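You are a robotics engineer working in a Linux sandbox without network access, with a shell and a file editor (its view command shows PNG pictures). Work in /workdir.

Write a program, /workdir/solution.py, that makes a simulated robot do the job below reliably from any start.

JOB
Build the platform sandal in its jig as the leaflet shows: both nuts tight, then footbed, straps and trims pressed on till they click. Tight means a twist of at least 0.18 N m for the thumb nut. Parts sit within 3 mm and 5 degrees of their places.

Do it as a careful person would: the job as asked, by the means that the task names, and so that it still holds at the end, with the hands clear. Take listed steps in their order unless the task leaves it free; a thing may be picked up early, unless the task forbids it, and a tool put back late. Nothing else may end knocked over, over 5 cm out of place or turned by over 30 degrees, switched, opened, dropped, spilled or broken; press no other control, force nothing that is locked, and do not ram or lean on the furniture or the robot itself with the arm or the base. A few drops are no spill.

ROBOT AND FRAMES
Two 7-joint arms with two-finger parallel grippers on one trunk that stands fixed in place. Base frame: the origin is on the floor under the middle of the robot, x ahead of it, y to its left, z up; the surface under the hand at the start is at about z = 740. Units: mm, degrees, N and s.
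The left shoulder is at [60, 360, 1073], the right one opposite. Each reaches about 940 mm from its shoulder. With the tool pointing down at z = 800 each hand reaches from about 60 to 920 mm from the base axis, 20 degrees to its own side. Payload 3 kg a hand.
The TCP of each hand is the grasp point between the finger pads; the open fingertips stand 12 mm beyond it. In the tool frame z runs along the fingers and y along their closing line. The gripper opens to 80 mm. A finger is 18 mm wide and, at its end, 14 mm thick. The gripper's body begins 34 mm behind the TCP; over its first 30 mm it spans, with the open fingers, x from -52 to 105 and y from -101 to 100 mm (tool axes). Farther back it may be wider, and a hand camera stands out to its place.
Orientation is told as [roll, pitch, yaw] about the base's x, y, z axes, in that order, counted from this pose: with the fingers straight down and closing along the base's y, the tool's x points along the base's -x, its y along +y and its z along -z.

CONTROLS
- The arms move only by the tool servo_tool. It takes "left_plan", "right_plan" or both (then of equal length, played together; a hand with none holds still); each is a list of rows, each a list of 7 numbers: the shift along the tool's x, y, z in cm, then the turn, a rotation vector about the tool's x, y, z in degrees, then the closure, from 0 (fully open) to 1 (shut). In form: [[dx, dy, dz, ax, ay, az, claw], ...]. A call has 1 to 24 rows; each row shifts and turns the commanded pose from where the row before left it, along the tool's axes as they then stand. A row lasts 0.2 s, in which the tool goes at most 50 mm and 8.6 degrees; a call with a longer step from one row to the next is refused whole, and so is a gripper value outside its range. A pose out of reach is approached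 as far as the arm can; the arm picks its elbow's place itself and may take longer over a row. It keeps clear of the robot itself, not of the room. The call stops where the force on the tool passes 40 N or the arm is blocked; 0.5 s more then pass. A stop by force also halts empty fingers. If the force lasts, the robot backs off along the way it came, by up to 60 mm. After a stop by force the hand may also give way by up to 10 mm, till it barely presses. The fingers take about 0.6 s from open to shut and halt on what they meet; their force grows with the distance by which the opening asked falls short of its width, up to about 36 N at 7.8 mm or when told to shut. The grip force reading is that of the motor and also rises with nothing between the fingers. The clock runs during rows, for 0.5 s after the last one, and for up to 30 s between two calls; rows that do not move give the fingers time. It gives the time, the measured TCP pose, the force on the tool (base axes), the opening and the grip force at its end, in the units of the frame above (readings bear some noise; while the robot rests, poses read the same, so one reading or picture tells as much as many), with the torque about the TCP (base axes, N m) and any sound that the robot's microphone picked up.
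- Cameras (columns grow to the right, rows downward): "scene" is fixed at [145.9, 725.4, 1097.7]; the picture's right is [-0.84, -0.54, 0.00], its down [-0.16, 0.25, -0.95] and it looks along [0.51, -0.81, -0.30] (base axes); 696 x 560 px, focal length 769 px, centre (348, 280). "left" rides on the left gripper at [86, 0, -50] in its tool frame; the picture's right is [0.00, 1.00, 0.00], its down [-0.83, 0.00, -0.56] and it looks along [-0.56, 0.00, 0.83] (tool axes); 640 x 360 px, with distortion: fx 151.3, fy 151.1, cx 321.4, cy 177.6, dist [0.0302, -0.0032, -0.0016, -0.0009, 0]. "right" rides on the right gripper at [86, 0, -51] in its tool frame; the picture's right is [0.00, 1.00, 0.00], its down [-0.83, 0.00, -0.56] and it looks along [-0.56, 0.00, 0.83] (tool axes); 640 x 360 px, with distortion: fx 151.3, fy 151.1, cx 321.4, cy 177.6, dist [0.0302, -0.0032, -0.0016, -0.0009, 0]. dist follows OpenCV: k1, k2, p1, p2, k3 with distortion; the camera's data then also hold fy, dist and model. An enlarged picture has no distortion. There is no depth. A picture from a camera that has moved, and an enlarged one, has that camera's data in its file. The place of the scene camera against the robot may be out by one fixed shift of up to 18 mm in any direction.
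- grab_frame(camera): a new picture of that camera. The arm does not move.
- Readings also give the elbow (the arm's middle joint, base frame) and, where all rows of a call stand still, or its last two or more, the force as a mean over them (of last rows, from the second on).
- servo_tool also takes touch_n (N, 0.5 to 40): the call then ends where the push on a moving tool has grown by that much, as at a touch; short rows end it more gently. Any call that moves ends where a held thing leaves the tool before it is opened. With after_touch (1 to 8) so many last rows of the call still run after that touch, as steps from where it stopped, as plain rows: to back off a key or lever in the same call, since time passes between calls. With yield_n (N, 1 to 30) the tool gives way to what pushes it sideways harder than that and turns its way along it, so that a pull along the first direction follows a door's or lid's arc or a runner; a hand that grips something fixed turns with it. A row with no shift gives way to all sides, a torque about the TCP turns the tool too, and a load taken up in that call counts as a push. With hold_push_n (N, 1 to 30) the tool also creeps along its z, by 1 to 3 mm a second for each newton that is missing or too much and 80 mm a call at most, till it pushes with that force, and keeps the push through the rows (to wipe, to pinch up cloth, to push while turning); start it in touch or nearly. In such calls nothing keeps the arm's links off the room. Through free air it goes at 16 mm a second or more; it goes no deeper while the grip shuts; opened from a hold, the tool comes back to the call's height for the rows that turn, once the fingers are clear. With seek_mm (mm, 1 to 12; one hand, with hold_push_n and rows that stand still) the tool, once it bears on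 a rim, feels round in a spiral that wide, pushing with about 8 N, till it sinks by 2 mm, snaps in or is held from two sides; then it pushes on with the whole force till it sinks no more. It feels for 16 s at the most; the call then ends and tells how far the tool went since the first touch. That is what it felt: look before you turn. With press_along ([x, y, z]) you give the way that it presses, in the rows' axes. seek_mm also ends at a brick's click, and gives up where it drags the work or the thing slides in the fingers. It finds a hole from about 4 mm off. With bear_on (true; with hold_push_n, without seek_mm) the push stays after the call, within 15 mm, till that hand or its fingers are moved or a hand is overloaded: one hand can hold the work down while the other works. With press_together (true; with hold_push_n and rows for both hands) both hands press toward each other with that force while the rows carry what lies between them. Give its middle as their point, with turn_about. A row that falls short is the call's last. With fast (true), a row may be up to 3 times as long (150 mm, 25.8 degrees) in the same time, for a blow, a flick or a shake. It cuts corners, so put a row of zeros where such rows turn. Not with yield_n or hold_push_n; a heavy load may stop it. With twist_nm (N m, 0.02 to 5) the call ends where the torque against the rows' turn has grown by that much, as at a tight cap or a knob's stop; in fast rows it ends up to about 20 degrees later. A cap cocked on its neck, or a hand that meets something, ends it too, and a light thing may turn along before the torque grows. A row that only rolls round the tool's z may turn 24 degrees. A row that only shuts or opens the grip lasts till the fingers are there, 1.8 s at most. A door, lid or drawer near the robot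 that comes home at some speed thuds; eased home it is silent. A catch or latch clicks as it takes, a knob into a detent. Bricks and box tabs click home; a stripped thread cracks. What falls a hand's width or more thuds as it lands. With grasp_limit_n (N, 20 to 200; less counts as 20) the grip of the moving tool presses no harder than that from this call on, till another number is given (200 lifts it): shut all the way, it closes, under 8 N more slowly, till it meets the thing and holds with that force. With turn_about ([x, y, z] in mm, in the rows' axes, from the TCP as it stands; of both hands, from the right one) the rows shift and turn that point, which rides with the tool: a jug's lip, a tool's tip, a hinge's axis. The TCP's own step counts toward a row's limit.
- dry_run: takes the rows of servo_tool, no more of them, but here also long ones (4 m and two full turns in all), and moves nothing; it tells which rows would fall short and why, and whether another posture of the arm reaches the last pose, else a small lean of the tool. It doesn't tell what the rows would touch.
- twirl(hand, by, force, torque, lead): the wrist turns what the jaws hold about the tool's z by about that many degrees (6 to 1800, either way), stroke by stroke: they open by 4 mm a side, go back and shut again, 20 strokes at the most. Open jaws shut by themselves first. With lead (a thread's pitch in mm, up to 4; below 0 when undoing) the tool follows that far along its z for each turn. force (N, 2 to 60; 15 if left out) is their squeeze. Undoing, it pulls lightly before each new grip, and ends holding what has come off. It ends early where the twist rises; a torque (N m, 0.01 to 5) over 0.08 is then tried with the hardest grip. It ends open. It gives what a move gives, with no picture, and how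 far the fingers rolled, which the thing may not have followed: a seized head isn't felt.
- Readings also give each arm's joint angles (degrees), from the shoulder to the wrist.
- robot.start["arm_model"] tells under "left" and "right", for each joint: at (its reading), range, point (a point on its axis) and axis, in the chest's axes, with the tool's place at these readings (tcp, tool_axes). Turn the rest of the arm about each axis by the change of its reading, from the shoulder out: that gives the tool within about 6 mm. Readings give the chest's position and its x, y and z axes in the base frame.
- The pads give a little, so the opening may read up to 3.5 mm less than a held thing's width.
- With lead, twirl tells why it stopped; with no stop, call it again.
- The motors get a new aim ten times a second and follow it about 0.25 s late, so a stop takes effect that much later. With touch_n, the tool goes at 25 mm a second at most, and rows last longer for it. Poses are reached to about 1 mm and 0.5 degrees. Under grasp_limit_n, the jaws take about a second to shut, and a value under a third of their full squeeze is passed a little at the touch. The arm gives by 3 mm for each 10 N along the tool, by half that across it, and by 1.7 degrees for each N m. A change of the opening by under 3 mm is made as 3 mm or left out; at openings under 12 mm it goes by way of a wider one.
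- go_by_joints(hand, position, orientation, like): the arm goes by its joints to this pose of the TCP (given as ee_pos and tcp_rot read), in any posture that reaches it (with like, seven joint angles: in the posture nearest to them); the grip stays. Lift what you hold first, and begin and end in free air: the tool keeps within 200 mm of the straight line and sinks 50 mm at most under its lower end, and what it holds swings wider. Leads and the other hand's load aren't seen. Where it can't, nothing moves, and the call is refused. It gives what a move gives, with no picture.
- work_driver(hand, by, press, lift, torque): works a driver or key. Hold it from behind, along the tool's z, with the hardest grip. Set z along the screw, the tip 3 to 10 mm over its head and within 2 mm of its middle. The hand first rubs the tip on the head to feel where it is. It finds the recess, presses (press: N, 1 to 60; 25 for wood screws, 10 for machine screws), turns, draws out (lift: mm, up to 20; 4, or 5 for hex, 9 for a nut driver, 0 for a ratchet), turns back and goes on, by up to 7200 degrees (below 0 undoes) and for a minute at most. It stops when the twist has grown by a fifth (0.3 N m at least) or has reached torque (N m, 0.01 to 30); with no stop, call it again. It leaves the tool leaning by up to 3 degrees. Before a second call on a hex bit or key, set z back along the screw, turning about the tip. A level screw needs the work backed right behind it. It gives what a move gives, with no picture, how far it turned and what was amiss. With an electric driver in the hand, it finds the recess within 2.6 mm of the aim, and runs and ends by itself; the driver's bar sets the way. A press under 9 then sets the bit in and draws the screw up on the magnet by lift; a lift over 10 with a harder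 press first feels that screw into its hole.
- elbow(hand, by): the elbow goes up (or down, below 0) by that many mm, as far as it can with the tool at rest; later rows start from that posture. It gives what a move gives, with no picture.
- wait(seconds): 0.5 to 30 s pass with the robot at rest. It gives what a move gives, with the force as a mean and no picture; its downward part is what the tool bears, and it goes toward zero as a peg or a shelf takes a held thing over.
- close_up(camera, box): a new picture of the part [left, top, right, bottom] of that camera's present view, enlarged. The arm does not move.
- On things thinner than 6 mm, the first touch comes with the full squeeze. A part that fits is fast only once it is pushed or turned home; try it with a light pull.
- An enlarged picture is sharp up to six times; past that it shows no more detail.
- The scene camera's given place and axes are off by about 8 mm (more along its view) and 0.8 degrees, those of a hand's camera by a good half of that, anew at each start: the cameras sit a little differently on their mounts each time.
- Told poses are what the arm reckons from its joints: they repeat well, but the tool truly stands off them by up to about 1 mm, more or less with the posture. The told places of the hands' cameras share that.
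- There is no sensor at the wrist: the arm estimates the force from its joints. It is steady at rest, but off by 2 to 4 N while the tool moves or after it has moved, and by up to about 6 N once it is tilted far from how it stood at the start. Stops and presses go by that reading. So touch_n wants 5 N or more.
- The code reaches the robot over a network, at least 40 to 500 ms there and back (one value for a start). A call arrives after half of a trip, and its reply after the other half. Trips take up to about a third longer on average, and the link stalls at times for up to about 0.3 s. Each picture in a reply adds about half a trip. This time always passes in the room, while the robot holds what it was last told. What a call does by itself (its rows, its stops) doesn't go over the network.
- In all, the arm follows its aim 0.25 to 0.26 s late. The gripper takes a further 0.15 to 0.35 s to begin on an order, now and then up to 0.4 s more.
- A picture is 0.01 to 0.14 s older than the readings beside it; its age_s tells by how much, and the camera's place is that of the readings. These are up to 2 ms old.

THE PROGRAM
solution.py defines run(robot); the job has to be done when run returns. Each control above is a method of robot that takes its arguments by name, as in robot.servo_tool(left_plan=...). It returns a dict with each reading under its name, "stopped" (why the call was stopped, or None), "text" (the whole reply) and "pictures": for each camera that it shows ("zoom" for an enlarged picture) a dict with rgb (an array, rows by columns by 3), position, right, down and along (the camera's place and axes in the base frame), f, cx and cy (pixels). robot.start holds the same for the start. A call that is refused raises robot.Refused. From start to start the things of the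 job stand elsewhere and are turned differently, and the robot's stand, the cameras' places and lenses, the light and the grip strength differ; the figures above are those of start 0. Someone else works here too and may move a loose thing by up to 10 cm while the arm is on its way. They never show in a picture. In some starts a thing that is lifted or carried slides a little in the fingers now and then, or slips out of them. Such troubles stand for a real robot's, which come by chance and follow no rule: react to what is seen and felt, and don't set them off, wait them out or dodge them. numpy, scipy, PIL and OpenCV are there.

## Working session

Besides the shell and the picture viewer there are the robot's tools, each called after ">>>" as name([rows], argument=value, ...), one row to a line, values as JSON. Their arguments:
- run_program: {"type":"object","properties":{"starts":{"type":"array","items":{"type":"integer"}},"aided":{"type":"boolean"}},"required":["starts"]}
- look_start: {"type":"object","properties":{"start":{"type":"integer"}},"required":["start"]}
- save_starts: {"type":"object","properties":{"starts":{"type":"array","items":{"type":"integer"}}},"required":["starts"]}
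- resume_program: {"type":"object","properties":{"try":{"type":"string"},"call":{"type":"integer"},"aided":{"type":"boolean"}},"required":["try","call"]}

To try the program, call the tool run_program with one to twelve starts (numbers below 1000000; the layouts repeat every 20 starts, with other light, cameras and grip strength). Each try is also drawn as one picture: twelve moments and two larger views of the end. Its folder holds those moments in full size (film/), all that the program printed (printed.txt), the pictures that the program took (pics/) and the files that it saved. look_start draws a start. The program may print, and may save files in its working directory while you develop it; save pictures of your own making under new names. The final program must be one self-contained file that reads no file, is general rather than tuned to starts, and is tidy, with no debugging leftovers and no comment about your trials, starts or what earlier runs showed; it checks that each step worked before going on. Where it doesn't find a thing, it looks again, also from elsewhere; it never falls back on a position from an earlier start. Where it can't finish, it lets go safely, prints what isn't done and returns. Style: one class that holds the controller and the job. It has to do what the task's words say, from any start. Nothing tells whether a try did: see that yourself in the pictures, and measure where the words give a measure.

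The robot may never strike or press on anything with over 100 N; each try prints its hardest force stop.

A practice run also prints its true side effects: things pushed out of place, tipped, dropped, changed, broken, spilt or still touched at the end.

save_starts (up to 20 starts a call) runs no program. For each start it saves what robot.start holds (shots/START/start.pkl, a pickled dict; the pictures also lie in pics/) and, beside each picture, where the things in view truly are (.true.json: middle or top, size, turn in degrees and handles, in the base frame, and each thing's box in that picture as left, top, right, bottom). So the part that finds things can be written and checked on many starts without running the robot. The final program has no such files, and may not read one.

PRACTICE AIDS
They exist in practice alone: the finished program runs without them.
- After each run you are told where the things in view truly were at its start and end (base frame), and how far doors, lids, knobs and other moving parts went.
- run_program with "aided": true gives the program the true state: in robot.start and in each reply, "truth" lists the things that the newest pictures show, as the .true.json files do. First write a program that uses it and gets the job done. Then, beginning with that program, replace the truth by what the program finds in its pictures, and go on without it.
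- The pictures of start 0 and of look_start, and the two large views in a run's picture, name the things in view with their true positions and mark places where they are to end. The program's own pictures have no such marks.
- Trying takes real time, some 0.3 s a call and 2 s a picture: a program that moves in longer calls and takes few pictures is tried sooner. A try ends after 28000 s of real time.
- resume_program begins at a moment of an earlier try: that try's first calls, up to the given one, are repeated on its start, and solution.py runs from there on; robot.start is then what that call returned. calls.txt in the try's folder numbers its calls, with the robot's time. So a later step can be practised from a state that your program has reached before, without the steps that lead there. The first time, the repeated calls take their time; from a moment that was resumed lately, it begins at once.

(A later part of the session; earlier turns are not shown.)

```bash
cd /workdir; ls; wc -l src/*.py; cat dev/build.sh; cat dev/full.py; cat dev/drops.py
```

```text
__pycache__
dev
last.py
lay.py
mont.py
pics
runs
shots
solution.py
src
start0
  322 src/a_shapes.py
  147 src/b_robot.py
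  167 src/c_vision.py
   70 src/d_find.py
  207 src/e_scan.py
  191 src/f_plan.py
  360 src/g_job.py
 1464 total
#!/bin/bash
# build.sh [experiment.py]  -> solution.py with the dev wrapper
cd /workdir
cat src/a_shapes.py src/[b-z]_*.py dev/wrap.py $1 > solution.py && python -m py_compile solution.py && wc -l solution.py

def run(robot):
    b = Dev(robot)
    try:
        b.build()
    finally:
        b.dump()

class Clumsy(Dev):
    """Practice only: lets parts fall on the way to the seat, to try the recovery."""
    def lower(s, hand, step, seat):
        if not hasattr(s, 'drops'):
            s.rng = np.random.default_rng(int(abs(sum(s.robot.start['left_ee_pos']) * 1000)))
            s.drops = {int(s.rng.integers(0, 5)), int(s.rng.integers(5, 8)), int(s.rng.integers(8, 12))}
        if s.done in s.drops:
            s.drops.remove(s.done)
            goal = raised(seat @ inverse(s.load[hand].pose), step.rise + 15 if step.kind in SOLES else 100)
            poses = s.through(hand, [goal], stride=5); f = s.rng.uniform(0.45, 0.97)
            s.travel(hand, poses[int(f * len(poses))])
            s.note('DROP', step.kind, round(f, 2), placed(s.pose(hand) @ s.load[hand].pose, (0, 0, 0)) - s.sandal[:3, 3])
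            s.set_gap(hand, s.gap(hand) + 14); s.set_gap(hand, 0)
            raise Trouble('dropped on purpose')
        super().lower(hand, step, seat)

def run(robot):
    b = Clumsy(robot)
    try:
        b.build()
    finally:
        b.dump()
```

```bash
cd /workdir; cat src/a_shapes.py src/b_robot.py
```

```text
"""Builds the platform sandal of the leaflet with two arms and their hand cameras.

Units are mm, degrees and N.  A pose is a 4 x 4 matrix in the base frame.  A part's own frame has
its origin in the middle of its underside and z up; a sole's x points to its toe.
"""
import itertools
from collections import namedtuple
from types import SimpleNamespace

import cv2
import numpy as np
from scipy import ndimage
from scipy.interpolate import CubicSpline
from scipy.spatial.transform import Rotation

# The kit.
SOLE_HALF = [(-112, 0), (-110.4, 10), (-104.7, 20), (-96, 27.1), (-84, 30.9), (-72, 31), (-54, 29.4),
             (-30, 28), (-6, 29.7), (12, 32.6), (30, 37), (45, 40.2), (60, 41.1), (78, 39.2),
             (90, 34.7), (102, 24.9), (108.3, 15.5), (112, 0)]
OUTSOLE, LAYER, FOOTBED, NUT = 8.0, 12.0, 16.0, 10.0        # thicknesses
STUDS, STUD_TOP, PITCH = (22.0, -82.0), 78.0, 1.25
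TIGHT = 0.28        # N m: a reading that proves a nut tight, with room for the reading's error
STRAPS = {      # where its slots lie, the height to hold it at, and half of its middle line
    "toe strap": SimpleNamespace(slot=60.0, hold=23.5, half=[
        (33.5, 0), (33.5, 8.3), (33, 17.9), (30.4, 29.4), (23.3, 40.3), (11.9, 46.7), (0, 48.3)]),
    "instep strap": SimpleNamespace(slot=-30.0, hold=50.0, half=[
        (21, 0), (21, 7.8), (22.5, 26.1), (25.5, 46.1), (24.9, 60.1), (16, 70.9), (0, 74.5)])}
SOLES = ("outsole", "blue layer", "yellow layer", "footbed")
TRIMS = ("daisy", "button")
PLATE = 1.0         # how far the rim of the plate round a strap's stud shows above the seat of its trim

# The workplace, in the outsole's axes: the board, and boxes for the jig's blocks and what lies beside the board.
BOARD_X, BOARD_Y, BOARD = (-450, 450), (-75, 225), 10.0
FIXTURES = [((-124, -15, 0), (-112, 15, 6)), ((112, -15, 0), (124, 15, 6)),
            ((-92, 32, 0), (-68, 44, 6)), ((-92, -44, 0), (-68, -32, 6)),
            ((44, 41, 0), (68, 53, 6)), ((44, -53, 0), (68, -41, 6)),
            ((478, -160, -10), (640, 320, 85)), ((-640, -160, -10), (-510, 320, 48))]
SPARE_SPOTS = [(x, y, 0) for x in (215, 300) for y in (-15, 75, 165)] + [(x, -170, -BOARD) for x in (110, 220, 330)]
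LEAFLET = ((-212, 247, -10), (212, 382, 260))       # it leans from one corner to the other

# The leaflet's steps: a part, how it is fixed, the x and z of its seat on the outsole, how far above
# the seat it meets what guides it there, and by how much it must sink from that to be in the guide.
Step = namedtuple("Step", "kind fixing x z rise sink")
STEPS = [*(Step(f"{colour} layer", "stack", 0, 8 + 12 * index, 70 - 12 * index, 4.5)
           for index, colour in enumerate(("blue", "yellow", "blue", "yellow", "blue"))),
         *(Step("nut", "screw", x, 68, 11, 1.4) for x in STUDS), Step("footbed", "click", 0, 69, 9, 3.5),
         Step("toe strap", "click", 60, 75.5, 10.5, 3.5), Step("instep strap", "click", -30, 75.5, 10.5, 3.5),
         Step("daisy", "click", 60, 127.5, 5.5, 2.2), Step("button", "click", -30, 153.5, 5.5, 2.2)]

# Colour cues: weights of log red, green and blue that fall from a part to its surroundings.
BLUE, YELLOW, RED, DARK, LIGHT, ANY = np.array([
    (-0.8, 0, 0.8), (0.2, 0.8, -1), (1, -1, 0), (-0.3, -0.3, -0.3), (0.3, 0.3, 0.3), (0, 0, 0)])
# What a part's middle looks like: for each cue, the values at which the part is ruled out and likely.
COLOURS = {"outsole": [(DARK, 0.3, 0.6), (BLUE, 0.6, 0.3)],
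           "blue layer": [(BLUE, 0.2, 0.5)], "yellow layer": [(YELLOW, 0.1, 0.3)],
           "footbed": [(BLUE, 0.3, 0.1), (YELLOW, 0.6, 0.35), (DARK, 0.9, 0.6)],
           **dict.fromkeys(("nut", *TRIMS), [(YELLOW, 0.05, 0.3), (RED, 0.7, 0.45)])}
# How far (pixels) an edge is sought in each round of a fit that starts near its goal, or far from it.
NEAR, FAR = (12, 8, 5, 3, 2), (24, 16, 12, 8, 8, 5, 3, 2)
# How a strap can rest (a rotation vector), and after what turn it then looks the same again.
STRAP_RESTS = (((0, 90, 0), 360), ((0, 0, 0), 180), ((95, 0, 0), 360), ((135, 0, 0), 360))

# The robot.  A box is its low and its high corner; those of the palm are in the tool frame.
SIDES = {"left": 1, "right": -1}
PALM = [((-24, -101, -60), (24, 101, -34)), ((-32, -101, -108), (32, 101, -60)), ((-52, -24, -100), (-24, 24, -46)),
        ((32, -10, -108), (90, 10, -65)), ((72, -18, -90), (116, 18, -41)), ((-58, -101, -260), (90, 101, -108))]
WRIST, WRIST_SWEEP, WRIST_RADIUS = 207.0, 140.0, 52.0       # its rounded links sweep a disc behind the tool
TIP = 12.0          # how far the fingers reach beyond the tool's point
GIVE = 0.3          # mm by which the arm gives along the tool for each newton
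UPPER_ARM, FOREARM, WRIST_OFFSET = 327.0, 393.0, 88.0
PARK = (560, 160, 15)       # from the left shoulder
UPRIGHT = [-15, 5, 0, 110, 0, 65, -15]      # about an arm's joint angles there, with the elbow up
TABLE = 740.0
TRIES = 6           # at each step
# Yaw, lean, sway and distance of the views in which a hand's camera is checked.
CALIBRATION_VIEWS = ((170, 22, 0, 280), (175, 32, -15, 180), (130, 5, 18, 200), (85, 25, -20, 170),
                     (45, 5, 15, 250), (-5, 5, -10, 180), (-60, 20, 0, 210))
# The spots over which a hand surveys its half of the board; each new survey takes the next three.
SURVEY_SPOTS = (((290, 70), (50, 70), (200, -140)), ((380, 110), (150, 130), (300, -120)),
                ((330, 40), (100, 100), (120, -180)))
# A spiral of sideways shifts at which a part is offered to its guide, one after the other.
HOPS = [0.65 * np.sqrt(k % 16) * np.array([np.cos(2.4 * k), np.sin(2.4 * k), 0]) for k in range(48)]

UP = np.array([0.0, 0.0, 1.0])
DOWN = np.diag([-1.0, 1.0, -1.0])
CORNERS = np.array(list(itertools.product((0, 1), repeat=3)))


def turn(vector):
    """The rotation matrix of a rotation vector in degrees."""
    return Rotation.from_rotvec(vector, degrees=True).as_matrix()


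def rotvec(matrix):
    return Rotation.from_matrix(matrix[:3, :3]).as_rotvec(degrees=True)


def frame(shift=(0, 0, 0), rotation=(0, 0, 0)):
    """A pose from a position and a rotation vector or matrix."""
    pose = np.eye(4)
    pose[:3, :3] = turn(rotation) if np.ndim(rotation) == 1 else rotation
    pose[:3, 3] = shift
    return pose


def inverse(pose):
    return frame(-pose[:3, :3].T @ pose[:3, 3], pose[:3, :3].T)


def placed(pose, points):
    return np.asarray(points, float) @ pose[:3, :3].T + pose[:3, 3]


def raised(pose, height):
    return frame(pose[:3, 3] + height * UP, pose[:3, :3])


def backed(tool, distance):
    return frame(tool[:3, 3] - distance * tool[:3, 2], tool[:3, :3])


def apart(a, b):
    """The distance and the angle between two poses."""
    return np.linalg.norm(a[:3, 3] - b[:3, 3]), np.linalg.norm(rotvec(inverse(a) @ b))


def slant(pose):
    """The angle between a pose's z axis and the vertical."""
    return np.degrees(np.arccos(min(abs(pose[2, 2]), 1.0)))


def unit(vectors):
    return vectors / np.maximum(np.linalg.norm(vectors, axis=-1, keepdims=True), 1e-9)


def heading(vector):
    return np.degrees(np.arctan2(vector[1], vector[0]))


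def corners(box):
    return np.asarray(box, float)[CORNERS, (0, 1, 2)]


def best_first(options):
    return sorted((option for option in options if np.isfinite(option.cost)), key=lambda option: option.cost)


def hand_boxes(gap):
    """The hand with its fingers `gap` apart."""
    fingers = [np.sort([(-wide, side * gap / 2, back), (wide, side * (gap / 2 + thick), front)], axis=0)
               for side in (1, -1) for wide, thick, back, front in ((9, 14, -10, TIP), (11, 30, -34, -10))]
    return np.array(fingers + PALM, float)


def spaced(line, step):
    """Evenly spaced points along an open polyline."""
    way = np.r_[0, np.cumsum(np.linalg.norm(np.diff(line, axis=0), axis=1))]
    at = np.linspace(0, way[-1], int(way[-1] / step) + 2)
    return np.column_stack([np.interp(at, way, column) for column in line.T])


def smooth(knots, step, ends="not-a-knot"):
    """Evenly spaced points on the spline through the knots."""
    way = np.r_[0, np.cumsum(np.linalg.norm(np.diff(knots, axis=0), axis=1))]
    return spaced(CubicSpline(way, knots, bc_type=ends)(np.linspace(0, way[-1], 600)), step)


def ring(radius, count=24, x=0.0):
    angle = np.linspace(0, 2 * np.pi, count, endpoint=False)
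    return np.column_stack([x + radius * np.cos(angle), radius * np.sin(angle)])


def oblong(x0, x1, y0, y1):
    return np.array([(x0, y0), (x1, y0), (x1, y1), (x0, y1)], float)


def grid(x, y, cell):
    return np.dstack(np.meshgrid(np.arange(*x, cell), np.arange(*y, cell), indexing="ij"))


def at_height(points, z):
    return np.concatenate([points, np.broadcast_to(z, points.shape[:-1])[..., None]], axis=-1)


def prism(outline, low, high, cue, step=2.0, top=None, axes=np.eye(3)):
    """Samples of the edges of an upright prism over an anticlockwise outline.

    A sample has a point, a tangent, the normals of its two faces and a colour cue.  It shows where
    just one of the faces is in sight; a crease (the upper rim, if `top` gives its cue) shows always.
    """
    ahead = np.roll(outline, -1, axis=0)
    tangents = at_height(unit(ahead - outline), 0)
    walls = np.cross(tangents, UP)
    rows = []
    for a, b, tangent, wall, before in zip(outline, ahead, tangents, walls, np.roll(walls, 1, axis=0)):
        count = max(1, round(np.linalg.norm(b - a) / step))
        for point in a + (b - a) * (np.arange(count)[:, None] + 0.5) / count:
            rows.append([[*point, high], tangent, UP, wall, cue if top is None else top, top is not None])
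            if low < high:
                rows.append([[*point, low], tangent, -UP, wall, cue, False])
        for z in np.arange(low + step / 2, high, step):
            rows.append([[*a, z], UP, before, wall, cue, False])
    point, tangent, one, two, cues, crease = (np.array(column) for column in zip(*rows))
    return dict(point=point @ axes, tangent=tangent @ axes, one=one @ axes, two=two @ axes, cue=cues,
                crease=crease)


def opening(outline, z, cue):
    """The rim of a hole or slot."""
    return prism(outline[::-1], z, z, cue, 1.0, top=cue)


def shape(pieces, cloud, period, **more):
    """A part: its edges, a cloud of points on it, and the turn after which it fits its seat again."""
    edges = {key: np.concatenate([piece[key] for piece in pieces]) for key in pieces[0]}
    box = np.array([cloud.min(axis=0), cloud.max(axis=0)])
    return SimpleNamespace(**edges, cloud=cloud, box=box, middle=box.mean(axis=0), period=period, **more)


def flat_shape(pieces, outline, face, period):
    size = np.abs(outline).max()
    spots = grid((-size, size), (-size, size), 4.0).reshape(-1, 2)
    inside = spots[[cv2.pointPolygonTest(outline.astype(np.float32), spot, False) > 0 for spot in spots]]
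    cloud = np.vstack([at_height(inside, face - 1), at_height(outline, face), at_height(outline, 0)])
    return shape(pieces, cloud, period, outline=outline, size=size, face=face, skin=None)


def strap_shape(half):
    """An arch 25 wide (x) and 3 thick, with a tab at each foot and a stud on its crown."""
    half = np.array(half, float)
    line = smooth(np.vstack([half[1:], half[-2:0:-1] * (-1, 1)]), 2.5, ((1, (0, 1)), (1, (0, -1))))
    normal = unit(np.gradient(line, axis=0))[:, ::-1] * (1, -1)
    axes = np.array([(0, 1, 0), (0, 0, 1), (1, 0, 0)], float)
    outer, inner, crown = line + 1.5 * normal, line - 1.5 * normal, half[-1, 1]
    pieces = [prism(np.vstack([outer, inner[::-1]]), -12.5, 12.5, RED, axes=axes),
              prism(ring(8.3), crown + 2.5, crown + 2.5, -RED, top=-RED)]
    cells = [(np.array([outer[i], outer[i + 1], inner[i + 1], inner[i]]), 12.5) for i in range(len(line) - 1)]
    for foot in (half[0, 0], -half[0, 0]):
        tab = oblong(foot - 1.5, foot + 1.5, 0, half[1, 1])
        pieces.append(prism(tab, -10, 10, RED, 1.0, axes=axes))
        cells.append((tab, 10))
    skin = np.array([np.vstack([at_height(cell, -w), at_height(cell, w)]) @ axes for cell, w in cells])
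    outside = spaced(np.vstack([(outer[0, 0], 0), outer, (outer[-1, 0], 0)]), 3.0)
    cloud = np.vstack([at_height(outside, w) @ axes for w in np.linspace(-12.5, 12.5, 5)]
                      + [at_height(inner, w) @ axes for w in (-12.5, 12.5)] + [at_height(ring(3, 6), crown + 9)])
    return shape(pieces, cloud, 180, skin=skin, line=at_height(line, 0) @ axes, normal=at_height(normal, 0) @ axes)


def kit_shapes():
    half = np.array(SOLE_HALF, float)
    sole = smooth(np.vstack([half * (1, -1), half[-2::-1]]), 3.0, "periodic")[:-1]
    holes = [opening(ring(4.6, 28, x), LAYER, ANY) for x in STUDS]
    slots = [opening(oblong(s.slot - 10.6, s.slot + 10.6, y - 2.4, y + 2.4), FOOTBED, LIGHT)
             for s in STRAPS.values() for y in (s.half[0][0], -s.half[0][0])]
    petal = smooth(np.array([(12, -5), (15.7, -4.4), (18.3, -2.2), (19, 0), (18.3, 2.2), (15.7, 4.4), (12, 5)]), 1.5)
    petals = np.vstack([petal[:-1] @ turn([0, 0, angle])[:2, :2].T for angle in range(0, 360, 45)])
    nut, button, plate = ring(13, 12), ring(11), ring(8.3, 32)
    return {
        "outsole": flat_shape([prism(sole, 0, OUTSOLE, DARK, 3)], sole, OUTSOLE, 360),
        "blue layer": flat_shape([prism(sole, 0, LAYER, BLUE, 3), *holes], sole, LAYER, 360),
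        "yellow layer": flat_shape([prism(sole, 0, LAYER, YELLOW, 3), *holes], sole, LAYER, 360),
        "footbed": flat_shape([prism(sole, 0, FOOTBED, RED, 3, top=ANY), *slots], sole, FOOTBED, 360),
        "nut": flat_shape([prism(nut, 0, NUT, YELLOW, 1, top=ANY), opening(ring(4.3), NUT, LIGHT)], nut, NUT, 30),
        "daisy": flat_shape([prism(petals, 8.9, 13.8, ANY, 1.5, top=ANY), prism(ring(6), 13.8, 16, YELLOW, 1.5)],
                            petals, 13.8, 45),
        "button": flat_shape([prism(button, 0.5, 11.5, YELLOW, 1.4)], button, 10.5, 15),
        "plate": flat_shape([prism(plate, 0, 0, -RED, top=-RED)], plate, 0, 360),
        **{kind: strap_shape(strap.half) for kind, strap in STRAPS.items()}}


def grip(point, closing, approach, width, spare=12.0, final=False):
    """A way to hold a part: the tool's pose in the part's frame, and whether it will do for fitting it."""
    rotation = np.column_stack([np.cross(closing, approach), closing, approach])
    return SimpleNamespace(pose=frame(point, rotation), width=width, gap=min(width + spare, 80.0), final=final)


def flat_grips(kind, model):
    """Across a sole's waist or round a small part, with the fingertips just off the ground."""
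    sole = kind in SOLES
    lift = {"daisy": 3.5, "footbed": 3.0}.get(kind, 1.7)
    grips = []
    for x, yaw, pitch in itertools.product((-30, -22, -38) if sole else (0,), range(0, 360, 180 if sole else 15),
                                           (0, 15, -15, 24, -24, 36, -36)):
        closing = turn([0, 0, yaw])[:, 1 if sole else 0]
        approach = turn(pitch * closing) @ -UP
        point = (x, 0, lift - TIP * approach[2] + 9 * np.linalg.norm(approach[:2]))
        grips.append(grip(point, closing, approach, *((57, 17) if sole else (2 * model.size, 12)),
                          final=not pitch and (sole or yaw % model.period == 0)))
    return grips


def strap_grips(kind, model):
    """Across both legs; and, only to move the strap, by its wall or across its band."""
    x, y, _ = np.eye(3)
    grips = []
    for side in (1, -1):
        for angle, way in itertools.product((0, 15, 25, 30, 35, 40, 45, 50, 60, 75, 90, 105, 120), (1, -1)):
            approach = turn(way * angle * y) @ -UP
            grips.append(grip(STRAPS[kind].hold * UP - 5.5 * approach, side * y, approach, 2 * model.box[1, 1],
                              final=angle <= 50))
        for angle in (0, 13, -13, 24, -24, 35, -35):
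            walls = [((model.line[:, 2].max() + 3.75) * UP, UP, 10.5)]
            for point, normal in zip(model.line[3:-3:4], model.normal[3:-3:4]):
                grips.append(grip(point, side * x, turn(angle * x) @ -normal, 25))
                walls += [(point, normal, 3)] * int(abs(point[1]) > 17)
            for (point, normal, width), way in itertools.product(walls, (x, -x)):
                approach = turn(angle * normal) @ way
                grips.append(grip(point - 5.5 * approach, side * normal, approach, width, 17))
    return grips


def drag_grips(model):
    """Both fingertips on top of a sole."""
    grips = []
    for y, side, roll in itertools.product((0, 14, -14), (1, -1), (0, 12, -12, 24, -24)):
        closing = np.array([side, 0.0, 0.0])
        approach = turn(roll * closing) @ -UP
        point = np.array([5, y, model.face + 0.5 + 9 * abs(approach[1])]) - TIP * approach
        grips.append(grip(point, closing, approach, 60))
    return grips


class Trouble(Exception):
    """A step did not work out."""


class SandalBuilder:
    def __init__(self, robot):
        self.robot = robot
        self.state = robot.start
        self.shapes = kit_shapes()
        self.grips = {kind: (strap_grips if kind in STRAPS else flat_grips)(kind, model)
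                      for kind, model in self.shapes.items()}
        self.bias = {hand: np.zeros(3) for hand in SIDES}       # brings both arms' readings into one frame
        self.aim = {hand: self.pose(hand) for hand in SIDES}    # the pose that the rows so far add up to
        self.claw = dict.fromkeys(SIDES, 0.0)
        self.load = dict.fromkeys(SIDES)
        self.optics, self.lens, self.shoulder = {}, {}, {}
        for hand in SIDES:
            picture = self.optics[hand] = robot.start["pictures"][hand]
            axes = Rotation.from_matrix(np.column_stack([picture[key] for key in ("right", "down", "along")]))
            self.lens[hand] = inverse(self.pose(hand)) @ frame(picture["position"], axes.as_matrix())
            self.shoulder[hand] = (np.array(robot.start["arm_model"][hand]["point"][0])
                                   @ np.array(robot.start["chest axes"]) + robot.start["chest position"])
        self.board = self.sandal = None
        self.room = np.zeros((0, 3))
        self.parts = []         # the loose parts
        self.done = 0           # how many of the steps are done
        self.fitter = None      # the hand that has set out for the seat in this step
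        self.barred = []        # hands and the poses that they turned out not to reach
        self.surveys = 0
        self.clicked = False

    # ---- Moving ----

    def call(self, control, **arguments):
        reply = getattr(self.robot, control)(**arguments)
        if "left_ee_pos" in reply:
            self.state = reply
        self.clicked |= any(sound in str(reply.get("heard")) for sound in ("snap", "click"))
        return reply

    def pose(self, hand):
        rotation = Rotation.from_euler("xyz", self.state[f"{hand}_tcp_rot"], degrees=True)
        return frame(self.state[f"{hand}_ee_pos"] + self.bias[hand], rotation.as_matrix() @ DOWN)

    def gap(self, hand):
        return self.state[f"{hand}_grip_width"]

    def bearing(self, hand, point):
        return heading(point - self.shoulder[hand])

    def attitude(self, hand, point, yaw, lean=0.0, sway=0.0):
        """A tool rotation: the fingers lean away from the shoulder and sway across that."""
        tilt = turn([0, 0, self.bearing(hand, point)]) @ (sway, -lean, 0)
        return turn(tilt) @ turn([0, 0, yaw]) @ DOWN

    def spelled(self, hand, pose):
        """A pose as position, tilt and a yaw that is counted within the wrist's range."""
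        axis = -pose[:3, 2]
        tilt = unit(np.cross(UP, axis)) * np.degrees(np.arccos(np.clip(axis[2], -1, 1)))
        middle = self.bearing(hand, pose[:3, 3]) - 45 * SIDES[hand]
        yaw = heading(turn(-tilt) @ -pose[:3, 0])
        return np.r_[pose[:3, 3], tilt[:2], middle + (yaw - middle + 180) % 360 - 180]

    def between(self, hand, start, goal, stride=45.0, swing=8.0):
        """The poses, a row apart, that lead from one pose to another."""
        a, b = self.spelled(hand, start), self.spelled(hand, goal)
        turning = np.linalg.norm(b[3:5] - a[3:5]) + abs(b[5] - a[5])
        count = int(max(np.linalg.norm(b[:3] - a[:3]) / stride, turning / swing)) + 1
        return [frame(x[:3], turn([*x[3:5], 0]) @ turn([0, 0, x[5]]) @ DOWN)
                for x in np.linspace(a, b, count + 1)[1:]]

    def through(self, hand, goals, start=None, **pace):
        poses = [self.aim[hand] if start is None else start]
        for goal in goals:
            if max(apart(poses[-1], goal)) > 0.01:
                poses += self.between(hand, poses[-1], goal, **pace)
        return poses[1:] or poses

    def rows(self, hand, poses):
        steps = [inverse(a) @ b for a, b in zip([self.aim[hand], *poses], poses)]
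        return [[*(step[:3, 3] / 10).tolist(), *rotvec(step).tolist(), self.claw[hand]] for step in steps]

    def play(self, hand, poses, **options):
        """Takes the tool through the poses; tells why it stopped, if it did."""
        for first in range(0, len(poses), 24):
            batch = poses[first:first + 24]
            stopped = self.call("servo_tool", **{f"{hand}_plan": self.rows(hand, batch)}, **options)["stopped"]
            self.aim[hand] = batch[-1]
            if stopped:
                self.aim[hand] = self.pose(hand)
                return stopped
        return None

    def push(self, hand, poses, force, **options):
        """Goes through the poses while pressing straight down; afterwards the aim lies under the tool."""
        stopped = self.play(hand, poses, hold_push_n=force, press_along=(-self.aim[hand][2, :3]).tolist(), **options)
        if not stopped:
            give = GIVE * (1 + self.aim[hand][2, 2] ** 2) / 2 * self.state[f"{hand}_ft_force"][2]
            self.aim[hand] = raised(self.aim[hand], self.pose(hand)[2, 3] - give - self.aim[hand][2, 3])
        return stopped

    def ease(self, hand):
        """Stops pressing."""
        self.play(hand, self.through(hand, [raised(self.aim[hand], self.pose(hand)[2, 3] - self.aim[hand][2, 3])]))

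    def move(self, hand, *goals, **pace):
        """A move through free air, at whose end the reckoned aim is checked against the reading."""
        stopped = self.play(hand, self.through(hand, goals, **pace))
        error = inverse(self.aim[hand]) @ self.pose(hand)
        distance, angle = apart(self.aim[hand], self.pose(hand))
        share = 1.0 if distance > 1.5 or angle > 0.8 else 0.3
        self.aim[hand] = self.aim[hand] @ frame(share * error[:3, 3], share * rotvec(error))
        if distance > 10:
            self.barred.append((hand, goals[-1]))
        if stopped or distance > 10:
            raise Trouble(f"the {hand} arm did not get through ({stopped or 'out of reach'})")

    def feel(self, hand, goal, force, stride=5.0):
        """A slow move that ends at a touch; tells whether there was one."""
        return bool(self.play(hand, self.through(hand, [goal], stride=stride), touch_n=force))

    def set_gap(self, hand, gap):
        self.claw[hand] = float(np.clip(1 - gap / 80, 0, 1))
        if self.play(hand, [self.aim[hand]]):       # a stop halts the fingers
            self.play(hand, [self.aim[hand]])

    def strain(self, hand, pose):
        """How near a pose is to the end of the arm's reach or the wrist's range; beyond 1 it is past it."""
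        axis = pose[:3, 2]
        wrist = pose[:3, 3] - WRIST * axis - self.shoulder[hand]
        along = wrist @ axis
        across = np.linalg.norm(wrist - along * axis) - WRIST_OFFSET
        stretch = np.hypot(across, along)
        spread = np.arccos(min((stretch ** 2 + FOREARM ** 2 - UPPER_ARM ** 2) / (2 * stretch * FOREARM), 1))
        bend = np.degrees(np.arctan2(across, along) - spread) - 12
        twist = self.spelled(hand, pose)[5] - self.bearing(hand, pose[:3, 3]) + 45 * SIDES[hand]
        return max(abs(stretch - 513) / 195, abs(twist) / 152, abs(bend - 75) / 90)

    def can_follow(self, hand, goals):
        """Asks the robot whether the arm gets through these poses."""
        poses = self.through(hand, goals, stride=1000, swing=70)
        try:
            reply = self.call("dry_run", **{f"{hand}_plan": self.rows(hand, poses)})
        except self.robot.Refused:
            return False
        return f"{hand} hand would fall short" not in reply
```

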